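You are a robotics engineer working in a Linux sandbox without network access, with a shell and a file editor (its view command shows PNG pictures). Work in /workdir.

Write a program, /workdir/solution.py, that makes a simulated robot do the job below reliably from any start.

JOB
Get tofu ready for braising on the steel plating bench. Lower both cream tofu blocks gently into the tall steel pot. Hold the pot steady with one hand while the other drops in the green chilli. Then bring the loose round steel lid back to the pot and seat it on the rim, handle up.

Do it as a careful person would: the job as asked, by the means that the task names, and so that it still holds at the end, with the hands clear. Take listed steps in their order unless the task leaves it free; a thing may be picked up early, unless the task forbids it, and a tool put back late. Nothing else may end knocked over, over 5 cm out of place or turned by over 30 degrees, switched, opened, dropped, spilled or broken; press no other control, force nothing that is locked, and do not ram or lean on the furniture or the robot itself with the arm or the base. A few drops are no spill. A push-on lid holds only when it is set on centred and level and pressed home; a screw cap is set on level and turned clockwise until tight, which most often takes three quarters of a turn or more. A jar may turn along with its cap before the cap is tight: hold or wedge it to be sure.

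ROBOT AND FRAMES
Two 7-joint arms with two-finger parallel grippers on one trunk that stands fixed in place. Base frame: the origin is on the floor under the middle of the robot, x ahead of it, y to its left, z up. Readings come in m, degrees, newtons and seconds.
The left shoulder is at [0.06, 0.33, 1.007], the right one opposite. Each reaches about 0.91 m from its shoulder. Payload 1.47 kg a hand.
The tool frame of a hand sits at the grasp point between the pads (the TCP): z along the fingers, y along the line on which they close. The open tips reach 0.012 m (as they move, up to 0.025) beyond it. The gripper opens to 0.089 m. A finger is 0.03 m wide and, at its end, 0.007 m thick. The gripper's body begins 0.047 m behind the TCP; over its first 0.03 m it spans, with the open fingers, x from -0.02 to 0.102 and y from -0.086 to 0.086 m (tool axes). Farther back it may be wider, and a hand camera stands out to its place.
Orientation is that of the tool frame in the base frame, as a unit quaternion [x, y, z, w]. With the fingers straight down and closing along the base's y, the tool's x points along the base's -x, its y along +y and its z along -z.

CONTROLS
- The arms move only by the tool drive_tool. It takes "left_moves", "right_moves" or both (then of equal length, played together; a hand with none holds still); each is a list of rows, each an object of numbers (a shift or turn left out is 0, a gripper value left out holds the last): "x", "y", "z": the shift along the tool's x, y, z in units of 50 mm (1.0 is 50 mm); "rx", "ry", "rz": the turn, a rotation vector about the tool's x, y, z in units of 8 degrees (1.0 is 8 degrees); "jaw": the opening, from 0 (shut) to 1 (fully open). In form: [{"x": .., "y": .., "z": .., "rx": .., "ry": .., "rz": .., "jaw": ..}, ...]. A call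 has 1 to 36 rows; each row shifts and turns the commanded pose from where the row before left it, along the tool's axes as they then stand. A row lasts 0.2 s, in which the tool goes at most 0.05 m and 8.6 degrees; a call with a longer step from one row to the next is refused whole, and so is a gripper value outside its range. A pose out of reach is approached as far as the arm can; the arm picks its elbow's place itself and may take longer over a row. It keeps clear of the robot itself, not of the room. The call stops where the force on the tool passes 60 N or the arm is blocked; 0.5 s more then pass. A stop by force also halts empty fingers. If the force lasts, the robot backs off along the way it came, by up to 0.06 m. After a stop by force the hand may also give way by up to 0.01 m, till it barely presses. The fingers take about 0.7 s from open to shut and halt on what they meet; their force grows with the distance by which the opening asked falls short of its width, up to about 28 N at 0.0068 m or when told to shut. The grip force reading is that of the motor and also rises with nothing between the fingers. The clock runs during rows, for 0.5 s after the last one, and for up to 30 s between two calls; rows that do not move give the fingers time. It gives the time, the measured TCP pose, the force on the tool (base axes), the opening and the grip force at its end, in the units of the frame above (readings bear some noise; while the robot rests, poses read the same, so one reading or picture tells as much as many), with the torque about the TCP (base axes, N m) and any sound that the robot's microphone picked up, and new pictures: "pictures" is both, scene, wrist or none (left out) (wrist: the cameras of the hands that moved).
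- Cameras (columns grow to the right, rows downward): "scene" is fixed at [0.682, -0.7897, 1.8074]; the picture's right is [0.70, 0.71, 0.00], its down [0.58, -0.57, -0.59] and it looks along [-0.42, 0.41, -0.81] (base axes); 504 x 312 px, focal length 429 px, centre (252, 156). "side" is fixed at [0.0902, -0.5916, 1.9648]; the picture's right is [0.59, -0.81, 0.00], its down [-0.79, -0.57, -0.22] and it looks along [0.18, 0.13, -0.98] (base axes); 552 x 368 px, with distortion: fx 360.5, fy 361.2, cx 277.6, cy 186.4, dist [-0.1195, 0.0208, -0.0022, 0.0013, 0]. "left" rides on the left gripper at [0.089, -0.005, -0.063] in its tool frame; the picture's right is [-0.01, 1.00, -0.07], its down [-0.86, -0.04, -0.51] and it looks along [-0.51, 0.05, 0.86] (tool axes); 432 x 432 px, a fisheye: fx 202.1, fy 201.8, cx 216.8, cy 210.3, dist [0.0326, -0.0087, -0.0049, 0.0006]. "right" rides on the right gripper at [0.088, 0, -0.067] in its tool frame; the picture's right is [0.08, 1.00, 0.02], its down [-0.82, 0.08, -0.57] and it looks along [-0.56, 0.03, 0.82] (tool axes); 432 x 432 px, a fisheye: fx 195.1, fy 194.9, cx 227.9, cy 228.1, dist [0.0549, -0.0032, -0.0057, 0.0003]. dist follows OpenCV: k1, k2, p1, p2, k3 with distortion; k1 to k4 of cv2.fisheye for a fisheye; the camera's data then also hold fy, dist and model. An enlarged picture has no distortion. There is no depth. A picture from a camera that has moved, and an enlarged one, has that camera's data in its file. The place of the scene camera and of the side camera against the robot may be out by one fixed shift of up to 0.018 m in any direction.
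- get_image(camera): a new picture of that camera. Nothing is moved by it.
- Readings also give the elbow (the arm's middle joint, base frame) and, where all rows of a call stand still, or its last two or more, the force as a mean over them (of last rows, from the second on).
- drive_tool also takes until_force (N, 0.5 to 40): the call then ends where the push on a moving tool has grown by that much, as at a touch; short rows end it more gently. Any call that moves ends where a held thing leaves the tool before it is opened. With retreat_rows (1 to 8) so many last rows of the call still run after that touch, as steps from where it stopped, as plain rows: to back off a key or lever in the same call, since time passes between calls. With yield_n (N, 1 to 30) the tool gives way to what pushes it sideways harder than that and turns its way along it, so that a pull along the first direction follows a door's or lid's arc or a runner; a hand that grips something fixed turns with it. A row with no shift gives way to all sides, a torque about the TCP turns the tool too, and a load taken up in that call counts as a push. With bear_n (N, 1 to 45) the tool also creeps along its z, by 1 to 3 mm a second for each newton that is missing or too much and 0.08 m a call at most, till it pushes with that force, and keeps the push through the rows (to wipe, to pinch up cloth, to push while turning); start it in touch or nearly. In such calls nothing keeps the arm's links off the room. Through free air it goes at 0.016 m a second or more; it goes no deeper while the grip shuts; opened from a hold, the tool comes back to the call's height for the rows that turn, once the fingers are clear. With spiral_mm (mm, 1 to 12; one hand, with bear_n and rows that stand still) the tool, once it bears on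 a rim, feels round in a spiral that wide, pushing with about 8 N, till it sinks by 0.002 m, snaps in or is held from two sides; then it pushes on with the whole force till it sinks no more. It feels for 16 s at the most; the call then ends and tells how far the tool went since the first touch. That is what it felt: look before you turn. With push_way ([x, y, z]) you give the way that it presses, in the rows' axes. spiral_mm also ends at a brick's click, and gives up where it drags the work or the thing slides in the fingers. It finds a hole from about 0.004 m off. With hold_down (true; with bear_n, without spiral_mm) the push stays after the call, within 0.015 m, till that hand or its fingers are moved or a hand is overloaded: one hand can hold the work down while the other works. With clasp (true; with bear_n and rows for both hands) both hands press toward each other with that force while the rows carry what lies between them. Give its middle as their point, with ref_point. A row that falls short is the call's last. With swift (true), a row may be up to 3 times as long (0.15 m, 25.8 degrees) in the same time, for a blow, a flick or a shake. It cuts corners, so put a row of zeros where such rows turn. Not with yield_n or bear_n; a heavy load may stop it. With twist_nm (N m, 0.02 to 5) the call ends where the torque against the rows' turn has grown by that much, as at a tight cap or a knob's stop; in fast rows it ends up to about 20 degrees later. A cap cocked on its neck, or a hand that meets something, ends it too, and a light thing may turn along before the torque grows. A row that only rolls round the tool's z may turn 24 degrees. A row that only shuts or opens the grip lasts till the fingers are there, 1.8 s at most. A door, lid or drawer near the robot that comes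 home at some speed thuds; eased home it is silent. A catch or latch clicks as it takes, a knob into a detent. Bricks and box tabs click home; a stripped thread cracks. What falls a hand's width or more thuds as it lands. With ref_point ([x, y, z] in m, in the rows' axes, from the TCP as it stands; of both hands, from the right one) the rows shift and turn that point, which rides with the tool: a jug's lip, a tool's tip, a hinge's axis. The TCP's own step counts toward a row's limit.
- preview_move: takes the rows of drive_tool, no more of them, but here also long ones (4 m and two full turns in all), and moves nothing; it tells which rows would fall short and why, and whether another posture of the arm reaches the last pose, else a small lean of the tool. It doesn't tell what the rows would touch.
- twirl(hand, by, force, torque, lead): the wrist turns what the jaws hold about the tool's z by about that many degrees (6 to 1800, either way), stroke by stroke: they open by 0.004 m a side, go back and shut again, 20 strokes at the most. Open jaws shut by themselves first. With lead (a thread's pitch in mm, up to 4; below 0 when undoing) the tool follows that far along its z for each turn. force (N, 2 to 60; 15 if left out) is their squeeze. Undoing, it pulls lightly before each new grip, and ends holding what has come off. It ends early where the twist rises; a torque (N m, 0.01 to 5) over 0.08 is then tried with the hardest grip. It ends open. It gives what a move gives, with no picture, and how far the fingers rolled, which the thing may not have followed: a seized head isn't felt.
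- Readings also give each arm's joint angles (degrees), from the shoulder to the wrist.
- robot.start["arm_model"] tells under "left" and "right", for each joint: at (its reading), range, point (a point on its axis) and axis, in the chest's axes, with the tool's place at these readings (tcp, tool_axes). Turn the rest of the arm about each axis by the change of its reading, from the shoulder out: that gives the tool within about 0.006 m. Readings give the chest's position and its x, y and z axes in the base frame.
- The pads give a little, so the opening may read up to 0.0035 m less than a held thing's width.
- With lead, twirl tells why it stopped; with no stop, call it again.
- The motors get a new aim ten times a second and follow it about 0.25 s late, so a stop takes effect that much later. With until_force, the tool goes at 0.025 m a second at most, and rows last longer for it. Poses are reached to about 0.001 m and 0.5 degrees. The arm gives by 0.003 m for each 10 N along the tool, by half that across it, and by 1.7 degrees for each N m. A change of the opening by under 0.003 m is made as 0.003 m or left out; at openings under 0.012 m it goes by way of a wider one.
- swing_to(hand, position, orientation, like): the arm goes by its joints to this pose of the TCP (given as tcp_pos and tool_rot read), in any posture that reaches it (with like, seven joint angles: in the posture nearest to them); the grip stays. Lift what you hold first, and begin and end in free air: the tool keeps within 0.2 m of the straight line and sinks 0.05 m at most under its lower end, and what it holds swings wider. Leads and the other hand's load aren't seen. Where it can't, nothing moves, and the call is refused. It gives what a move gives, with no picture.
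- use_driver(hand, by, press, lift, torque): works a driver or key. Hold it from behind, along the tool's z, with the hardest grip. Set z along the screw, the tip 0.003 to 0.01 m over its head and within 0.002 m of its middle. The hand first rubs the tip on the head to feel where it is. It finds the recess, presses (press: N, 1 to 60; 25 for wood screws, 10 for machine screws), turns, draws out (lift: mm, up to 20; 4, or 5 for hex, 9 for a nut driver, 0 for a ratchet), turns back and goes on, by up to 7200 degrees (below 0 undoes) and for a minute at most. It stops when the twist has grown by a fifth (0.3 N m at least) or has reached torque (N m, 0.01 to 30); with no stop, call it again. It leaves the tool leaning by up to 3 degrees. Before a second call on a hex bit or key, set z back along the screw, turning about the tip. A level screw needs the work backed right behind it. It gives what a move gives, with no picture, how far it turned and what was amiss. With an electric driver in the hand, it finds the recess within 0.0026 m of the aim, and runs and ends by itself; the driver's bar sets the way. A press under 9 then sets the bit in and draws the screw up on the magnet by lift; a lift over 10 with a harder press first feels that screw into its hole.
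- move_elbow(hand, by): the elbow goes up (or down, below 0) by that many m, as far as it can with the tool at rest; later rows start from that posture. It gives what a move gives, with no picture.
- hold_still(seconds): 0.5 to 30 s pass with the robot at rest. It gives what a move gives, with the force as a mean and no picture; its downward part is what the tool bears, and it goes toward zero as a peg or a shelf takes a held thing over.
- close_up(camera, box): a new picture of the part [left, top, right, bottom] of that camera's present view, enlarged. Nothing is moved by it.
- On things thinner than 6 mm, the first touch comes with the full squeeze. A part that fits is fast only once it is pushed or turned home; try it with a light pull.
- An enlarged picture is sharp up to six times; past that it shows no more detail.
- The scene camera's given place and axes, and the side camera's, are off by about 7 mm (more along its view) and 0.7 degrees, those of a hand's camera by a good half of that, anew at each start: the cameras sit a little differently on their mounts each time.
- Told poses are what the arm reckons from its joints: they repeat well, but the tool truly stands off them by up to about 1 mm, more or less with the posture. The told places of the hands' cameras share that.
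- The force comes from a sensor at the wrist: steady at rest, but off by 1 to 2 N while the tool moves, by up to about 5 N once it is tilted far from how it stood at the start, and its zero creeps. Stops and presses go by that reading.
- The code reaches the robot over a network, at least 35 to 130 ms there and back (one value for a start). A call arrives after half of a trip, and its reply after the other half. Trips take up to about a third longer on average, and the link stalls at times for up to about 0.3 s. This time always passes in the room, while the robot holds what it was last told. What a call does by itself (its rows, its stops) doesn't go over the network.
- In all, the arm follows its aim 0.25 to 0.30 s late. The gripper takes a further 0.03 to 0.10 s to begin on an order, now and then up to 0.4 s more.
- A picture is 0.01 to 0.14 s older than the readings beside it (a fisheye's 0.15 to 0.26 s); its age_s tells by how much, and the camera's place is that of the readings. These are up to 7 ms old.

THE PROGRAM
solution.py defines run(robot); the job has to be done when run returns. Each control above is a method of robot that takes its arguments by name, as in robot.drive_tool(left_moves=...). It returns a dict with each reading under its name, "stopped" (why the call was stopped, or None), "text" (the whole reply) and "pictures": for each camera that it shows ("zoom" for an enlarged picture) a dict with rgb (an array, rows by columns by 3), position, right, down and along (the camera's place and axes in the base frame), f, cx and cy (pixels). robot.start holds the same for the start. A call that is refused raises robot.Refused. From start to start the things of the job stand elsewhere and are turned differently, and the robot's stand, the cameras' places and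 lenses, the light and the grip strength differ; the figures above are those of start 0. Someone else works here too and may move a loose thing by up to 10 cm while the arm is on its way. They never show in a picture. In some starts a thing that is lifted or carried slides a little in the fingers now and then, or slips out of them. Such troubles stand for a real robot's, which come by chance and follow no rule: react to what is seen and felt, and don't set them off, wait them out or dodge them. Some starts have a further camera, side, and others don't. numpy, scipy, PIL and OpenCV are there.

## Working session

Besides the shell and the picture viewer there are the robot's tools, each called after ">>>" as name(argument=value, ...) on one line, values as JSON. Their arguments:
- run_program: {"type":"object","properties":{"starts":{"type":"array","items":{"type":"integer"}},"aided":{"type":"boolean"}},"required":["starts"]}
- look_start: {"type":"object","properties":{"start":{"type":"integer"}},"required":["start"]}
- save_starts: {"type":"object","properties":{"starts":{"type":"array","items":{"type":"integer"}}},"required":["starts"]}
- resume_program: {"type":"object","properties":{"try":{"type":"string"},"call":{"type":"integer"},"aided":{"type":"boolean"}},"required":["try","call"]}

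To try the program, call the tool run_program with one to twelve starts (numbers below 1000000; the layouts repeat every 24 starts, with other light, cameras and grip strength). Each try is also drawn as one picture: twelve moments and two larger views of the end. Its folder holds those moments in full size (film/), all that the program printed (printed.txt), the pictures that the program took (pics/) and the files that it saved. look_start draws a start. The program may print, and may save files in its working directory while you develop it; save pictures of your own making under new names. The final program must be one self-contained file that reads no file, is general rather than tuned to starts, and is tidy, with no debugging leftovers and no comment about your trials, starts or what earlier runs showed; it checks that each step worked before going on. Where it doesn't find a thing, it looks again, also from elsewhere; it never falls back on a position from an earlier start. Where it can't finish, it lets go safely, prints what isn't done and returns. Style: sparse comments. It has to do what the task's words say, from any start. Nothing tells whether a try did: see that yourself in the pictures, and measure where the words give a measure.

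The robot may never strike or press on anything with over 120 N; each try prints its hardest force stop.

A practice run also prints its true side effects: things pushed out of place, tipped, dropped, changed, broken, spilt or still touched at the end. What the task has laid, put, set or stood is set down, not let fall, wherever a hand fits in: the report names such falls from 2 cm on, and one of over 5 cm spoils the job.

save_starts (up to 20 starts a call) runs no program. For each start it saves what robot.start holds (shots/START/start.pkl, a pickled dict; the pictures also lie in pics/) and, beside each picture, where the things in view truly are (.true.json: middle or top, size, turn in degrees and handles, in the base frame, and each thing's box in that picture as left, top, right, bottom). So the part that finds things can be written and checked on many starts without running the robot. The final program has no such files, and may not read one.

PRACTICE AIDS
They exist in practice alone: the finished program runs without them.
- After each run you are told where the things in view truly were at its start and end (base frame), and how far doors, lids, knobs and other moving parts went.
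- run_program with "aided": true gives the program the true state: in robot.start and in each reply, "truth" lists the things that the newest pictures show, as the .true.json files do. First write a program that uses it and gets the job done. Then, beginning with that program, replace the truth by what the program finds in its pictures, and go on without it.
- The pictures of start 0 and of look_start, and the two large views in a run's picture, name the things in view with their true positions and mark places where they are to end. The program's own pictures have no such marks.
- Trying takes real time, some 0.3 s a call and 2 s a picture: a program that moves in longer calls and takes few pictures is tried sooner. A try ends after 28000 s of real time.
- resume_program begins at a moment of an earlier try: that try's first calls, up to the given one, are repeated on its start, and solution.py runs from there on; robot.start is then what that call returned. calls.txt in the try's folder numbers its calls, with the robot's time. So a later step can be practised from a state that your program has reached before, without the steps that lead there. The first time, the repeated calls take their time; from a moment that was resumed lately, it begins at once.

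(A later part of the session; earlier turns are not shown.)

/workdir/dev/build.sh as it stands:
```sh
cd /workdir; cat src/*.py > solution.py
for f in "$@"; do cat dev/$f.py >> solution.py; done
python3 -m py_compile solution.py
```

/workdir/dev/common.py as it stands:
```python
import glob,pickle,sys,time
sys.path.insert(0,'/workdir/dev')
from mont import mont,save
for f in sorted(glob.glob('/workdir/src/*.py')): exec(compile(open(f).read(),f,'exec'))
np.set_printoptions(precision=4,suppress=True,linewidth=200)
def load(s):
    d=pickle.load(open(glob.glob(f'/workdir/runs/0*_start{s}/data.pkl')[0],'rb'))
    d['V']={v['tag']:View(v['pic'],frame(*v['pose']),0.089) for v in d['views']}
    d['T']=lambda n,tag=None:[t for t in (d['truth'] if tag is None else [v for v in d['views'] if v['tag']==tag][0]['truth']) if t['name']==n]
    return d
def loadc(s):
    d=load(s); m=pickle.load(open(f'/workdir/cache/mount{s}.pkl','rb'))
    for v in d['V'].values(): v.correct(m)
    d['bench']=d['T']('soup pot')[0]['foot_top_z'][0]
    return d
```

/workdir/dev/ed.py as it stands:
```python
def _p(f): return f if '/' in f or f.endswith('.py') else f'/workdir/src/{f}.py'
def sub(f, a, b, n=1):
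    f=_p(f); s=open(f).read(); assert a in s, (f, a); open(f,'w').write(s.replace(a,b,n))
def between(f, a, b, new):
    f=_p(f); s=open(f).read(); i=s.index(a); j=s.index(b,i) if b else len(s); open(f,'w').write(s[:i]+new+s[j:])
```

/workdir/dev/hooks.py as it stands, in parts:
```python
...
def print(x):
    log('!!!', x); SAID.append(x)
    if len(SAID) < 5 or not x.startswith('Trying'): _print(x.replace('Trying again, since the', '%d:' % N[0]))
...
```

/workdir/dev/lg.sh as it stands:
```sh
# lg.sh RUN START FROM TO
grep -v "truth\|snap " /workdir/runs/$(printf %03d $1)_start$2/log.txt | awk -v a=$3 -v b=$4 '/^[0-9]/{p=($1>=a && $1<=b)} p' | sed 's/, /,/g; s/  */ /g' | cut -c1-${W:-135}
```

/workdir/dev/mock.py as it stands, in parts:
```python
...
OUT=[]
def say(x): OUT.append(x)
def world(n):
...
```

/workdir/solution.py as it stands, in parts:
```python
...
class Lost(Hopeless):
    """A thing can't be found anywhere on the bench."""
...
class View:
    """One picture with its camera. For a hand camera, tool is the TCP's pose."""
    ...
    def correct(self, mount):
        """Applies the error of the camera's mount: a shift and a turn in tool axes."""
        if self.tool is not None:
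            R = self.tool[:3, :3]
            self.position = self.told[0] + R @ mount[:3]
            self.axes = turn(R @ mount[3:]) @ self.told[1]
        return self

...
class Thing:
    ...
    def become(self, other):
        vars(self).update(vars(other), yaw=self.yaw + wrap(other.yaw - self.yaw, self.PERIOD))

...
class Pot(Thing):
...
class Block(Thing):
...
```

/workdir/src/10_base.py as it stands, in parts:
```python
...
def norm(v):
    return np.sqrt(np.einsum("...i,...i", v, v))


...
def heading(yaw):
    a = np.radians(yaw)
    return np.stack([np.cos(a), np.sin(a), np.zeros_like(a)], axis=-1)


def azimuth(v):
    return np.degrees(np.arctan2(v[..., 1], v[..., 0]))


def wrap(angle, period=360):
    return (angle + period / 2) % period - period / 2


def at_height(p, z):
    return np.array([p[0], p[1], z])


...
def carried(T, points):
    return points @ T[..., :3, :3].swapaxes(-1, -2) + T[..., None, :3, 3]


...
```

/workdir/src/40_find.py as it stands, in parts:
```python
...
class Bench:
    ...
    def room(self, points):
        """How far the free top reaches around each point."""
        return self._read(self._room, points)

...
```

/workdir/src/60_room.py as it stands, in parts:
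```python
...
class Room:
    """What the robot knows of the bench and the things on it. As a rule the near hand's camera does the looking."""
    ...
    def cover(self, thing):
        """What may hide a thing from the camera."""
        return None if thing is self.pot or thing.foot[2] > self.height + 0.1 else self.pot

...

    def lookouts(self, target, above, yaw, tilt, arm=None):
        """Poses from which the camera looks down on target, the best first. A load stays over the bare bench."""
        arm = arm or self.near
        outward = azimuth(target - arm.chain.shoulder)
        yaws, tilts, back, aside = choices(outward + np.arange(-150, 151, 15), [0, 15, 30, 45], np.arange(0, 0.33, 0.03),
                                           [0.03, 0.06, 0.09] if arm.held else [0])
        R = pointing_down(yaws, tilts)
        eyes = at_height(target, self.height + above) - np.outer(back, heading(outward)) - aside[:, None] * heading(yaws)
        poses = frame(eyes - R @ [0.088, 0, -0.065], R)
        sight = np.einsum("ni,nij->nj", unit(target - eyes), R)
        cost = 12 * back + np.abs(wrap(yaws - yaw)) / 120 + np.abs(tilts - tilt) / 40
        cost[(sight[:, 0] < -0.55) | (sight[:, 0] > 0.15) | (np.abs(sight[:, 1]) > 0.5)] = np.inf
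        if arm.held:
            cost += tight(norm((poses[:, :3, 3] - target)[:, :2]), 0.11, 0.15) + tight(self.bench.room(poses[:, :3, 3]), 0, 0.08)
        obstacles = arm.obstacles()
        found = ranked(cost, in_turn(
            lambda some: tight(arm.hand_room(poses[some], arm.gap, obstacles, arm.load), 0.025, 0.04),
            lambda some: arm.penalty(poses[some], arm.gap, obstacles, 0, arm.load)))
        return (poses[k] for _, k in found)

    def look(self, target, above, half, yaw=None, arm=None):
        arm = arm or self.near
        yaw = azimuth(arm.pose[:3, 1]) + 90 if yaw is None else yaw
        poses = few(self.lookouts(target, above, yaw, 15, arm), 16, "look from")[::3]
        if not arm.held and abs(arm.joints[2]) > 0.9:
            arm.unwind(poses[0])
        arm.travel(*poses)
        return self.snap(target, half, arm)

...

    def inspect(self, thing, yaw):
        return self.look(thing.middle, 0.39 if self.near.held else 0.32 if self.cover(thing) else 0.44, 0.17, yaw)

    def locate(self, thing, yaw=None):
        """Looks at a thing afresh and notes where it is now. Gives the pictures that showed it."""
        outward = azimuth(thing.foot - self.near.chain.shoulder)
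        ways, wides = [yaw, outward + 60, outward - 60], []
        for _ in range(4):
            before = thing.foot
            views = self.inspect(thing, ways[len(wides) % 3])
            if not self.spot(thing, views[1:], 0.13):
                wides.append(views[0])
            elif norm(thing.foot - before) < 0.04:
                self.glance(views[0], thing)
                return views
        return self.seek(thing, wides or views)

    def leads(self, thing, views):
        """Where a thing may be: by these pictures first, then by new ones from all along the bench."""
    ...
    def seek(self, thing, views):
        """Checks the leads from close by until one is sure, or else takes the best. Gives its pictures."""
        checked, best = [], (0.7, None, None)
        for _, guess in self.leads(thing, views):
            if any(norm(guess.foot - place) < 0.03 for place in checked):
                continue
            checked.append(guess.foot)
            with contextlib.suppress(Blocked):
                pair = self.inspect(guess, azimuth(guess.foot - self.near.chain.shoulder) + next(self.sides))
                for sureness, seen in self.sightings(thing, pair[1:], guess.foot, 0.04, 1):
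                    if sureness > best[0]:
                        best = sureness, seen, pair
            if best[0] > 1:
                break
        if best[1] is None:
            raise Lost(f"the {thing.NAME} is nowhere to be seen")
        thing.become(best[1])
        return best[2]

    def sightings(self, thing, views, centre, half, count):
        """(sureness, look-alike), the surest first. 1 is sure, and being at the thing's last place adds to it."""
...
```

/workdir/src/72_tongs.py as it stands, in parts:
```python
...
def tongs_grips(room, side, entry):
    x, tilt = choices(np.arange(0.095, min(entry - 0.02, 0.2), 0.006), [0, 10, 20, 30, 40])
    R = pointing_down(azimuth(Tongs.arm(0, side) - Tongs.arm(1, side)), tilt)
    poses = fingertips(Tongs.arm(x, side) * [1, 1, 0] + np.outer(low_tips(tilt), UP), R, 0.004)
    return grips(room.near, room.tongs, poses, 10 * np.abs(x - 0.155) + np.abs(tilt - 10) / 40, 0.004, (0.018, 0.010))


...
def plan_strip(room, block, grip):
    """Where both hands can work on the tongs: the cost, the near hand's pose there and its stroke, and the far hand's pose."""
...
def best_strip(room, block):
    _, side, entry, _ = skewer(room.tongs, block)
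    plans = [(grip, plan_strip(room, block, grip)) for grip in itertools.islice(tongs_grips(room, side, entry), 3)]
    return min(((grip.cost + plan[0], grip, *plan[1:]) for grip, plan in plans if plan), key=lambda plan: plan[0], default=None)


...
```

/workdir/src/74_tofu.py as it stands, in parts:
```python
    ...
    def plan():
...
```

```bash
cd /workdir/dev; cat > e_.py <<'E'
from ed import *
sub('72_tongs','''    plans = [(grip, plan_strip(room, block, grip)) for grip in itertools.islice(tongs_grips(room, side, entry), 3)]
    return min(((grip.cost + plan[0], grip, *plan[1:]) for grip, plan in plans if plan), key=lambda plan: plan[0], default=None)
''','''    tried = ((grip, plan_strip(room, block, grip)) for grip in itertools.islice(tongs_grips(room, side, entry), 12))
    plans = ((grip.cost + plan[0], grip, *plan[1:]) for grip, plan in tried if plan)
    return min(itertools.islice(plans, 3), key=lambda plan: plan[0], default=None)
''')
sub('60_room','''    def lookouts(self, target, above, yaw, tilt, arm=None):''','''    def lookouts(self, target, above, yaw, tilt, arm=None, offset=0):''')
sub('60_room','''        eyes = at_height(target, self.height + above) - np.outer(back, heading(outward)) - aside[:, None] * heading(yaws)''',
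'''        eyes = at_height(target + offset, self.height + above) - np.outer(back, heading(outward)) - aside[:, None] * heading(yaws)''')
sub('60_room','''    def look(self, target, above, half, yaw=None, arm=None):''','''    def look(self, target, above, half, yaw=None, arm=None, offset=0):''')
sub('60_room','''self.lookouts(target, above, yaw, 15, arm), 16''','''self.lookouts(target, above, yaw, 15, arm, offset), 16''')
sub('60_room','''    def inspect(self, thing, yaw):
        return self.look(thing.middle, 0.39 if self.near.held else 0.32 if self.cover(thing) else 0.44, 0.17, yaw)
''','''    def inspect(self, thing, yaw, again):
        """Pictures from close above a thing. Each further look comes from another side, where the steel glares differently."""
        above = 0.39 if self.near.held else 0.32 if self.cover(thing) else 0.44
        offset = 0.1 * bool(again) * heading(azimuth(thing.foot - self.near.chain.shoulder) + 120 * again)
        return self.look(thing.middle, above, 0.17, yaw, offset=offset)
''')
sub('60_room','''self.inspect(thing, ways[len(wides) % 3])''','''self.inspect(thing, ways[len(wides) % 3], len(wides))''')
sub('60_room','''            if any(norm(guess.foot - place) < 0.03 for place in checked):
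                continue
''','''            again = sum(norm(guess.foot - place) < 0.03 for place in checked)
            if again > 2:
                continue
''')
sub('60_room','''+ next(self.sides))''','''+ next(self.sides), again)''')
E
python3 e_.py; cd ..; bash dev/build.sh; cat > dev/t_off.py <<'E'
import mock
from mock import *
for n in map(int,sys.argv[1:]):
    OUT.clear(); room=world(n); t=time.time()
    for th in (*room.blocks,room.chilli,room.lid,room.pot):
        outward=azimuth(th.foot-room.near.chain.shoulder); say(th.NAME[:3])
        for again,yaw in enumerate([None,outward+60,outward-60,None]):
            try: room.inspect(th,yaw,again); e=carried(room.near.pose,np.array([[.088,0,-.065]]))[0]-th.foot; say('%d@%d'%(100*norm(e[:2]),wrap(azimuth(e)-outward)) if norm(e[:2])>.01 else '0')
            except Trouble as e: say('FAIL')
    print(n,' '.join(o[:4] if o.startswith('!UNR') else o for o in OUT if o!='e'),flush=True)
E
cd dev; python3 t_off.py 4 11 1 22 > /tmp/a.txt & python3 t_off.py 7 16 21 > /tmp/b.txt; wait; cat /tmp/a.txt /tmp/b.txt
```

```text
4 tof 0 9@120 10@-119 10@0 tof 0 9@119 sw 9@-120 9@0 chi 0 9@116 9@-116 10@0 lid 0 10@120 9@-120 10@0 pot 0 10@120 10@-119 9@0
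11 tof 0 9@120 10@-120 10@0 tof 0 9@120 10@-120 10@0 chi 0 10@117 9@-121 10@3 lid 0 9@120 9@-119 0 pot 0 sw 9@120 9@-120 9@0
1 tof 0 10@119 10@-120 10@0 tof sw 0 9@119 10@-119 9@0 chi 0 10@116 9@-118 10@2 lid 0 9@119 10@-119 9@0 pot 0 10@120 9@-120 9@0
22 tof 0 9@120 9@-119 9@0 tof 0 9@120 sw 9@-120 10@0 chi 0 9@117 9@-116 7@-1 lid 0 10@119 10@-120 9@0 pot 0 10@119 9@-120 10@0
7 tof 0 10@119 9@-119 9@0 tof 0 9@120 10@-119 9@0 chi 0 9@118 10@-116 10@-2 lid 0 9@120 10@-120 9@0 pot 0 10@120 9@-120 9@0
16 tof 0 10@120 10@-119 9@0 tof 0 10@120 9@-119 0 chi 0 9@121 10@-117 4@-8 lid 0 9@120 9@-119 9@0 pot 0 9@119 9@-119 10@0
21 tof 0 10@120 9@-120 9@0 tof 0 10@120 10@-119 9@0 chi 0 9@122 10@-118 9@-3 lid 0 10@120 xr xr xr 10@-120 9@0 pot 0 9@120 9@-120 9@0
```

```bash
cd /workdir/dev; cat > e_.py <<'E'
from ed import *
between('60_room','    def seek(','    def sightings(','''    def check(self, thing, guess, again):
        """(sureness, look-alike, pictures) from a close look at a lead."""
        with contextlib.suppress(Blocked):
            pair = self.inspect(guess, azimuth(guess.foot - self.near.chain.shoulder) + next(self.sides), again)
            found = self.sightings(thing, pair[1:], guess.foot, 0.04, 1)
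            if found:
                return *found[0], pair
        return 0, None, None

    def seek(self, thing, views):
        """Checks the leads until one is sure, or else takes the best. Gives its pictures."""
        checked, best = [], (0.7, None, None)
        for _, guess in self.leads(thing, views):
            for again in range(sum(norm(guess.foot - place) < 0.03 for place in checked), 3):
                checked.append(guess.foot)
                result = self.check(thing, guess, again)
                best = max(best, result, key=lambda found: found[0])
                if not 0.7 < result[0] <= 1:
                    break
            if best[0] > 1:
                break
        if best[1] is None:
            raise Lost(f"the {thing.NAME} is nowhere to be seen")
        thing.become(best[1])
        return best[2]

''')
E
python3 e_.py; cd ..; bash dev/build.sh; sed -n '/def inspect/,/def spot/p' src/60_room.py | head -30; awk 'length>132' solution.py | wc -l; python3 -m pyflakes solution.py 2>/dev/null; cat > dev/t_seek.py <<'E'
import sys,pickle; sys.path.insert(0,'/workdir')
from solution import *
R=pickle.load(open('/workdir/runs/156_start412/rec.pkl','rb'))
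class Rb: start=R['start']
room=Room(Rb); S=R['snaps']; V=lambda n:[View(p,S[n]['tool'],S[n]['gap']).correct(S[5]['mount']) for p in S[n]['pics']]
room.pot=[Pot(**d) for n,d in S[6]['things'] if n=='Pot'][0]; room.blocks=[Block(**d) for n,d in S[6]['things'] if n=='Block']; room.height=S[6]['height']
seq=iter([6,7,8,9,5])
def look(*a,**k): n=next(seq); print('look',n,k); return V(n)
room.look=look; room.seek(room.blocks[1],[v for n in range(5) for v in V(n)]); print(room.blocks[1])
E
python3 dev/t_seek.py; cp solution.py bak/v157.py; cp -r src bak/src157; bash dev/build.sh hooks
```

```text
    def inspect(self, thing, yaw, again):
        """Pictures from close above a thing. Each further look comes from another side, where the steel glares differently."""
        above = 0.39 if self.near.held else 0.32 if self.cover(thing) else 0.44
        offset = 0.1 * bool(again) * heading(azimuth(thing.foot - self.near.chain.shoulder) + 120 * again)
        return self.look(thing.middle, above, 0.17, yaw, offset=offset)

    def locate(self, thing, yaw=None):
        """Looks at a thing afresh and notes where it is now. Gives the pictures that showed it."""
        outward = azimuth(thing.foot - self.near.chain.shoulder)
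        ways, wides = [yaw, outward + 60, outward - 60], []
        for _ in range(4):
            before = thing.foot
            views = self.inspect(thing, ways[len(wides) % 3], len(wides))
            if not self.spot(thing, views[1:], 0.13):
                wides.append(views[0])
            elif norm(thing.foot - before) < 0.04:
                self.glance(views[0], thing)
                return views
        return self.seek(thing, wides or views)

    def leads(self, thing, views):
        """Where a thing may be: by these pictures first, then by new ones from all along the bench."""
        yield from self.sightings(thing, views, at_height(thing.foot, self.height), 0.6, 6)[:3]
        shoulder = self.near.chain.shoulder
        for aside in (20, -20, 0, 45, -45, 70, -70):
            with contextlib.suppress(Blocked):
                place = at_height(shoulder + 0.48 * heading(azimuth(thing.foot - shoulder) + aside), self.height)
                yield from self.sightings(thing, self.look(place, 0.42, 0.31)[1:], place, 0.28, 4)[:2]

    def check(self, thing, guess, again):
1
look 6 {'offset': array([0., 0., 0.])}
look 7 {'offset': array([ 0., -0.,  0.])}
look 8 {'offset': array([ 0., -0.,  0.])}
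look 9 {}
look 5 {'offset': array([-0.06281418,  0.07780989,  0.        ])}
Block(foot=array([ 0.65578786, -0.23926489,  0.82338618]), yaw=np.float64(-40.821753677857316), scale=np.float64(1.0), size=(0.068, 0.048, 0.03))
```

>>> run_program(starts=[412,424,425,426,427,428,429,430,431,432,433,434])

```text
start 412: the program ran to its end; ended at 633 s after 334 calls; force stops 0; side effects: none; picture: runs/157_start412/film.png
truly, at the start (base frame, m): tofu block middle [0.57, -0.334, 0.831]; soup pot middle [0.427, -0.388, 0.906], turned -39.0 degrees; tofu block middle [0.657, -0.239, 0.832]; chilli middle [0.671, -0.092, 0.826], turned -168.0 degrees; pot lid middle [0.208, -0.606, 0.836], turned -66.0 degrees
truly, at the end (base frame, m): tofu block middle [0.444, -0.36, 0.856]; soup pot middle [0.427, -0.388, 0.906], turned -39.0 degrees; tofu block middle [0.408, -0.418, 0.856]; chilli middle [0.415, -0.394, 0.894], turned -92.0 degrees; pot lid middle [0.428, -0.39, 1.016], turned -40.0 degrees
truly, parts that move: induction plate heat dial turns from 210 (shut) to 0 (open) degrees: 210 at the start, 210 to 210 on the way, 210 at the end; microwave time dial turns from 0 (shut) to 330 (open) degrees: 0 at the start, 0 to 0 on the way, 0 at the end

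start 424: the program ran to its end; ended at 609 s after 326 calls; force stops 0; side effects: none; picture: runs/157_start424/film.png
truly, at the start (base frame, m): tofu block middle [0.706, -0.182, 0.826]; soup pot middle [0.538, -0.264, 0.901], turned -167.0 degrees; tofu block middle [0.797, -0.091, 0.827]; chilli middle [0.707, -0.029, 0.821], turned 128.0 degrees; pot lid middle [0.272, -0.491, 0.832], turned -42.0 degrees
truly, at the end (base frame, m): tofu block middle [0.556, -0.236, 0.852]; soup pot middle [0.538, -0.265, 0.901], turned -167.0 degrees; tofu block middle [0.522, -0.294, 0.852]; chilli middle [0.533, -0.257, 0.826], turned 154.0 degrees; pot lid middle [0.54, -0.263, 1.012], turned 11.0 degrees
truly, parts that move: induction plate heat dial turns from 210 (shut) to 0 (open) degrees: 210 at the start, 210 to 210 on the way, 210 at the end

start 425: the program ran to its end; ended at 704 s after 368 calls; force stops 0; side effects: none; picture: runs/157_start425/film.png
truly, at the start (base frame, m): tofu block middle [0.521, -0.342, 0.841]; soup pot middle [0.424, -0.532, 0.916], turned 113.0 degrees; tofu block middle [0.615, -0.251, 0.841]; chilli middle [0.301, -0.364, 0.836], turned 3.0 degrees; pot lid middle [0.115, -0.644, 0.846], turned 74.0 degrees
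truly, at the end (base frame, m): tofu block middle [0.455, -0.513, 0.866]; soup pot middle [0.424, -0.532, 0.916], turned 113.0 degrees; tofu block middle [0.404, -0.554, 0.866]; chilli middle [0.436, -0.531, 0.902], turned -25.0 degrees; pot lid middle [0.425, -0.535, 1.026], turned -70.0 degrees
truly, parts that move: induction plate heat dial turns from 210 (shut) to 0 (open) degrees: 210 at the start, 210 to 210 on the way, 210 at the end; microwave time dial turns from 0 (shut) to 330 (open) degrees: 0 at the start, 0 to 0 on the way, 0 at the end
238: right hand lost what it held.

start 426: the program ran to its end; ended at 788 s after 413 calls; force stops 0; side effects: none; picture: runs/157_start426/film.png
truly, at the start (base frame, m): tofu block middle [0.531, -0.388, 0.826]; soup pot middle [0.434, -0.552, 0.901], turned 139.0 degrees; tofu block middle [0.621, -0.294, 0.827]; chilli middle [0.574, -0.16, 0.821], turned 47.0 degrees; pot lid middle [0.192, -0.633, 0.831], turned 160.0 degrees
truly, at the end (base frame, m): tofu block middle [0.463, -0.536, 0.851]; soup pot middle [0.433, -0.552, 0.901], turned 139.0 degrees; tofu block middle [0.404, -0.572, 0.853]; chilli middle [0.429, -0.547, 0.824], turned 122.0 degrees; pot lid middle [0.435, -0.552, 1.011], turned -40.0 degrees
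truly, parts that move: induction plate heat dial turns from 210 (shut) to 0 (open) degrees: 210 at the start, 210 to 210 on the way, 210 at the end; rice cooker lid latch turns from 0 (shut) to 20 (open) degrees: -0 at the start, -0 to -0 on the way, -0 at the end; microwave time dial turns from 0 (shut) to 330 (open) degrees: 0 at the start, 0 to 0 on the way, 0 at the end

start 427: the program ran to its end; ended at 565 s after 281 calls; force stops 0; side effects: none; picture: runs/157_start427/film.png
truly, at the start (base frame, m): tofu block middle [0.5, -0.433, 0.83]; soup pot middle [0.415, -0.613, 0.905], turned 104.0 degrees; tofu block middle [0.597, -0.347, 0.831]; chilli middle [0.292, -0.469, 0.825], turned 42.0 degrees; pot lid middle [0.081, -0.67, 0.835], turned -156.0 degrees
truly, at the end (base frame, m): tofu block middle [0.45, -0.607, 0.855]; soup pot middle [0.415, -0.612, 0.905], turned 104.0 degrees; tofu block middle [0.384, -0.616, 0.855]; chilli middle [0.422, -0.609, 0.896], turned 6.0 degrees; pot lid middle [0.416, -0.614, 1.015], turned -79.0 degrees
truly, parts that move: induction plate heat dial turns from 210 (shut) to 0 (open) degrees: 210 at the start, 210 to 210 on the way, 210 at the end; microwave time dial turns from 0 (shut) to 330 (open) degrees: 0 at the start, 0 to 0 on the way, 0 at the end

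start 428: the program ran to its end; ended at 455 s after 231 calls; force stops 0; side effects: none; picture: runs/157_start428/film.png
truly, at the start (base frame, m): tofu block middle [0.471, -0.379, 0.837]; soup pot middle [0.305, -0.457, 0.912], turned -141.0 degrees; tofu block middle [0.558, -0.283, 0.837]; chilli middle [0.442, -0.274, 0.832], turned -164.0 degrees; pot lid middle [0.047, -0.764, 0.842], turned 33.0 degrees
truly, at the end (base frame, m): tofu block middle [0.321, -0.427, 0.862]; soup pot middle [0.306, -0.457, 0.912], turned -141.0 degrees; tofu block middle [0.289, -0.487, 0.862]; chilli middle [0.33, -0.485, 0.837], turned 41.0 degrees; pot lid middle [0.303, -0.459, 1.022], turned -140.0 degrees
truly, parts that move: induction plate heat dial turns from 210 (shut) to 0 (open) degrees: 210 at the start, 210 to 210 on the way, 210 at the end

start 429: the program ran to its end; ended at 1287 s after 578 calls; force stops 0; side effects: none; picture: runs/157_start429/film.png
truly, at the start (base frame, m): tofu block middle [0.348, -0.633, 0.844]; soup pot middle [0.152, -0.574, 0.919], turned 117.0 degrees; tofu block middle [0.477, -0.648, 0.844]; chilli middle [0.596, -0.58, 0.839], turned 58.0 degrees; pot lid middle [-0.066, -0.524, 0.849], turned 176.0 degrees
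truly, at the end (base frame, m): tofu block middle [0.349, -0.552, 0.869]; soup pot middle [0.317, -0.564, 0.919], turned 118.0 degrees; tofu block middle [0.287, -0.576, 0.869]; chilli middle [0.306, -0.541, 0.844], turned 18.0 degrees; pot lid middle [-0.066, -0.524, 0.849], turned 176.0 degrees
truly, parts that move: induction plate heat dial turns from 210 (shut) to 0 (open) degrees: 210 at the start, 210 to 210 on the way, 210 at the end; microwave time dial turns from 0 (shut) to 330 (open) degrees: 0 at the start, 0 to 0 on the way, 0 at the end
240: right arm found no way.
280: right arm found no way.
282: right arm found no way.
325: right arm found no way.
Stopped, since every try went wrong. Not done: the chilli into the held pot; the lid onto the pot.

start 430: the program ran to its end; ended at 882 s after 478 calls; force stops 0; side effects: none; picture: runs/157_start430/film.png
truly, at the start (base frame, m): tofu block middle [0.57, -0.284, 0.839]; soup pot middle [0.43, -0.391, 0.915], turned 58.0 degrees; tofu block middle [0.656, -0.186, 0.84]; chilli middle [0.694, -0.07, 0.835], turned 177.0 degrees; pot lid middle [0.234, -0.567, 0.845], turned 61.0 degrees
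truly, at the end (base frame, m): tofu block middle [0.442, -0.362, 0.865]; soup pot middle [0.43, -0.392, 0.915], turned 58.0 degrees; tofu block middle [0.416, -0.423, 0.865]; chilli middle [0.441, -0.392, 0.837], turned 170.0 degrees; pot lid middle [0.43, -0.392, 1.025], turned -120.0 degrees
truly, parts that move: induction plate heat dial turns from 210 (shut) to 0 (open) degrees: 210 at the start, 210 to 210 on the way, 210 at the end; rice cooker lid latch turns from 0 (shut) to 20 (open) degrees: -0 at the start, -0 to -0 on the way, -0 at the end; rice cooker lid turns from 0 (shut) to 88 (open) degrees: -0 at the start, -0 to -0 on the way, -0 at the end; fan switch turns from 0 (shut) to 34 (open) degrees: -0 at the start, -0 to -0 on the way, -0 at the end
437: right hand lost what it held.

start 431: the program ran to its end; ended at 643 s after 318 calls; force stops 0; side effects: none; picture: runs/157_start431/film.png
truly, at the start (base frame, m): tofu block middle [0.559, -0.263, 0.843]; soup pot middle [0.475, -0.398, 0.918], turned -41.0 degrees; tofu block middle [0.638, -0.16, 0.843]; chilli middle [0.624, -0.041, 0.838], turned -172.0 degrees; pot lid middle [0.193, -0.636, 0.848], turned 88.0 degrees
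truly, at the end (base frame, m): tofu block middle [0.487, -0.364, 0.868]; soup pot middle [0.475, -0.397, 0.918], turned -41.0 degrees; tofu block middle [0.466, -0.433, 0.868]; chilli middle [0.464, -0.397, 0.84], turned -16.0 degrees; pot lid middle [0.476, -0.398, 1.028], turned 140.0 degrees
truly, parts that move: induction plate heat dial turns from 210 (shut) to 0 (open) degrees: 210 at the start, 210 to 210 on the way, 210 at the end

start 432: the program ran to its end; ended at 682 s after 339 calls; force stops 0; side effects: none; picture: runs/157_start432/film.png
truly, at the start (base frame, m): tofu block middle [0.524, -0.366, 0.834]; soup pot middle [0.385, -0.459, 0.909], turned 83.0 degrees; tofu block middle [0.623, -0.277, 0.834]; chilli middle [0.562, -0.183, 0.829], turned -128.0 degrees; pot lid middle [0.065, -0.669, 0.839], turned -112.0 degrees
truly, at the end (base frame, m): tofu block middle [0.397, -0.427, 0.859]; soup pot middle [0.385, -0.459, 0.909], turned 83.0 degrees; tofu block middle [0.377, -0.49, 0.859]; chilli middle [0.381, -0.451, 0.831], turned 162.0 degrees; pot lid middle [0.387, -0.458, 1.019], turned 80.0 degrees
truly, parts that move: induction plate heat dial turns from 210 (shut) to 0 (open) degrees: 210 at the start, 210 to 210 on the way, 210 at the end; microwave time dial turns from 0 (shut) to 330 (open) degrees: 0 at the start, 0 to 0 on the way, 0 at the end
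133: tongs or something near it has moved.

start 433: the program ran to its end; ended at 965 s after 525 calls; force stops 0; side effects: tongs was pushed out of place; picture: runs/157_start433/film.png
truly, at the start (base frame, m): tofu block middle [0.534, -0.345, 0.827]; soup pot middle [0.403, -0.518, 0.902], turned 144.0 degrees; tofu block middle [0.629, -0.252, 0.827]; chilli middle [0.536, -0.165, 0.822], turned -124.0 degrees; pot lid middle [0.159, -0.637, 0.832], turned 115.0 degrees
truly, at the end (base frame, m): tofu block middle [0.435, -0.501, 0.852]; soup pot middle [0.403, -0.518, 0.902], turned 144.0 degrees; tofu block middle [0.709, -0.275, 0.829]; chilli middle [0.536, -0.165, 0.822], turned -124.0 degrees; pot lid middle [0.159, -0.637, 0.832], turned 115.0 degrees
truly, parts that move: induction plate heat dial turns from 210 (shut) to 0 (open) degrees: 210 at the start, 210 to 210 on the way, 210 at the end
74: right hand lost what it held.
448:re is no room to take the tongs.
452:re is no room to take the tongs.
456:re is no room to take the tongs.
Stopped, since every try went wrong. Not done: both tofu blocks into the pot; the chilli into the held pot; the lid onto the pot.

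start 434: the program ran to its end; ended at 526 s after 285 calls; force stops 0; side effects: none; picture: runs/157_start434/film.png
truly, at the start (base frame, m): tofu block middle [0.541, -0.309, 0.84]; soup pot middle [0.427, -0.439, 0.915], turned -35.0 degrees; tofu block middle [0.634, -0.218, 0.84]; chilli middle [0.583, -0.355, 0.835], turned -139.0 degrees; pot lid middle [0.077, -0.688, 0.846], turned -39.0 degrees
truly, at the end (base frame, m): tofu block middle [0.398, -0.456, 0.866]; soup pot middle [0.426, -0.438, 0.915], turned -35.0 degrees; tofu block middle [0.458, -0.421, 0.866]; chilli middle [0.424, -0.44, 0.84], turned 120.0 degrees; pot lid middle [0.426, -0.435, 1.026], turned -30.0 degrees
truly, parts that move: induction plate heat dial turns from 210 (shut) to 0 (open) degrees: 210 at the start, 210 to 210 on the way, 210 at the end; fan switch turns from 0 (shut) to 34 (open) degrees: -0 at the start, -0 to -0 on the way, -0 at the end; rice cooker lid latch turns from 0 (shut) to 20 (open) degrees: -0 at the start, -0 to -0 on the way, -0 at the end
```

```bash
cd /workdir; ls src dev | head -150; cat dev/f.sh; for s in 429 433; do echo == $s; grep "^[0-9]\|!!!" runs/157_start$s/log.txt | awk '{split($3,a,"/"); k=a[1]"/"a[2]; if ($1=="!!!") printf "[%s] ", $0; else if (k!=p) {printf "%s:%s ", $1, k; p=k}}'; echo; done
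```

```text
dev:
bmap.py
build.sh
common.py
e1.py
e10.py
e11.py
e12.py
e2.py
e3.py
e4.py
e5.py
e6.py
e7.py
e8.py
e9.py
e_.py
ed.py
f.sh
hooks.py
kin0.py
lg.sh
lib0.py
m.sh
mock.py
mont.py
moved.py
outline.py
row.py
rows.py
rr.py
show.py
showd.py
sn.py
strip.sh
strips.py
summ.py
t_.py
t_21.py
t_226.py
t_247.py
t_251.py
t_401.py
t_420.py
t_b.py
t_b2.py
t_c401.py
t_cal.py
t_close.py
t_col.py
t_find.py
t_free.py
t_g.py
t_green.py
t_guess.py
t_h.py
t_h2.py
t_in.py
t_kin.py
t_off.py
t_ortho.py
t_pl.py
t_prof.py
t_s.py
t_seek.py
t_sizes.py
t_tongs.py
t_tongs2.py
t_tongs3.py
t_track.py
t_v.py
t_x.py
tmp_a.py
world.py
x_402.py
x_a.py
x_all.py
x_b.py
x_deep.py
x_el.py
x_p.py
x_peek.py
x_pull.py
x_rec.py
x_res.py
x_strip.py
x_t.py
x_u.py
x_v.py
x_v68.py
x_var.py
xa.py
xb.py
xc.py
xlib.py

src:
10_base.py
15_hand.py
20_view.py
30_things.py
40_find.py
50_arm.py
60_room.py
70_grips.py
71_pot.py
72_tongs.py
74_tofu.py
76_chilli.py
78_lid.py
90_run.py
W=400 bash /workdir/dev/lg.sh $1 $2 $3 $4 | grep -v "skewer\|find\|fit " | sed 's/advance\///; s/strip\///; s/ q\[[^]]*\]//; s/\(\.[0-9][0-9][0-9]\)[0-9]/\1/g; s/\b0\././g; s/ [0-9]*s / /' | cut -c1-130
== 429
1:park/swing 2:sweep/swing 22:take_stock/seek 38:take_stock/locate 47:sweep/swing 67:take_stock/seek 83:take_stock/locate 87:measure/touch_bench 94:advance/locate 98:advance/rearrange 112:advance/locate 116:advance/lower 134:landed_in_pot/locate 141:advance/locate 145:advance/rearrange 160:advance/locate 164:advance/lower 181:landed_in_pot/locate 188:locate/inspect 192:slide_pot/pick 199:slide_pot/ 201:slide_pot/let_go 203:locate/inspect 211:pick/travel 215:pick/move 216:pick/feel 217:pick/squeeze 223:lift/move 224:hold_pot/locate 228:hold_pot/travel 232:hold_pot/feel 233:hold_pot/jaw 234:drop_in/travel [!!! Trying again, since the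 right arm found no way.] 241:recovering/clear_hands 252:locate/inspect 256:pick/travel 261:pick/move 262:pick/feel 263:pick/squeeze 267:lift/move 268:hold_pot/locate 272:hold_pot/travel 276:hold_pot/feel 277:hold_pot/jaw 278:drop_in/travel [!!! Trying again, since the right arm found no way.] 281:recovering/clear_hands [!!! Trying again, since the right arm found no way.] 294:locate/inspect 298:pick/travel 302:pick/move 303:pick/feel 304:pick/squeeze 310:lift/move 314:hold_pot/locate 318:hold_pot/travel 322:hold_pot/feel 323:hold_pot/jaw 324:drop_in/travel [!!! Trying again, since the right arm found no way.] 326:recovering/clear_hands 340:locate/inspect 346:slide_pot/pick 353:slide_pot/ 354:slide_pot/let_go 356:locate/inspect 364:pick/travel 368:pick/move 369:pick/feel 370:pick/squeeze 374:lift/move 375:hold_pot/locate 379:hold_pot/travel 383:hold_pot/feel 384:hold_pot/jaw 385:drop_in/travel [!!! Trying again, since the right arm found no way.] 388:recovering/clear_hands 398:locate/inspect 404:pick/travel 408:pick/move 409:pick/feel 410:pick/squeeze 415:lift/move 416:hold_pot/locate 420:hold_pot/travel 424:hold_pot/feel [!!! Trying again, since the left arm fell short.] 425:recovering/clear_hands 436:locate/inspect 440:pick/travel 444:pick/move 445:pick/feel 446:pick/squeeze 451:lift/move 452:hold_pot/locate 456:hold_pot/travel 460:hold_pot/feel [!!! Trying again, since the left arm fell short.] 461:recovering/clear_hands 473:locate/inspect 477:slide_pot/pick 484:slide_pot/ 485:slide_pot/let_go 487:locate/inspect 495:pick/travel 499:pick/move 500:pick/feel 501:pick/squeeze 507:lift/move 508:hold_pot/locate 512:hold_pot/travel 516:hold_pot/feel [!!! Trying again, since the left arm fell short.] 517:recovering/clear_hands 530:locate/inspect 534:pick/travel 538:pick/move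 539:pick/feel 540:pick/squeeze 560:lift/move 561:hold_pot/locate 565:hold_pot/travel 569:hold_pot/feel 570:hold_pot/jaw 571:drop_in/travel 572:drop_in/feel 573:drop_in/let_go 575:drop_in/withdraw [!!! Stopped, since every try went wrong. Not done: the chilli into the held pot; the lid onto the pot.] 578:travel/ 
== 433
1:park/swing 2:sweep/swing 22:take_stock/seek 42:take_stock/locate 46:measure/touch_bench 60:advance/locate 64:advance/rearrange [!!! Trying again, since the right hand lost what it held.] 75:recovering/clear_hands 77:advance/locate 81:advance/lower 99:landed_in_pot/locate 106:advance/locate 110:advance/strip 441:advance/locate [!!! Trying again, since there is no room to take the tongs.] [!!! Trying again, since there is no room to take the tongs.] [!!! Trying again, since there is no room to take the tongs.] [!!! Trying again, since there is no room to take the tongs.] [!!! Trying again, since there is no room to take the tongs.] [!!! Trying again, since there is no room to take the tongs.] [!!! Trying again, since there is no room to take the tongs.] [!!! Trying again, since there is no room to take the tongs.] [!!! Trying again, since there is no room to take the tongs.] [!!! Trying again, since there is no room to take the tongs.] [!!! Trying again, since there is no room to take the tongs.] [!!! Trying again, since there is no room to take the tongs.] [!!! Trying again, since there is no room to take the tongs.] [!!! Trying again, since there is no room to take the tongs.] [!!! Trying again, since there is no room to take the tongs.] [!!! Trying again, since there is no room to take the tongs.] [!!! Trying again, since there is no room to take the tongs.] [!!! Trying again, since there is no room to take the tongs.] [!!! Trying again, since there is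 no room to take the tongs.] [!!! Trying again, since there is no room to take the tongs.] [!!! Stopped, since every try went wrong. Not done: both tofu blocks into the pot; the chilli into the held pot; the lid onto the pot.] 525:travel/ 
```

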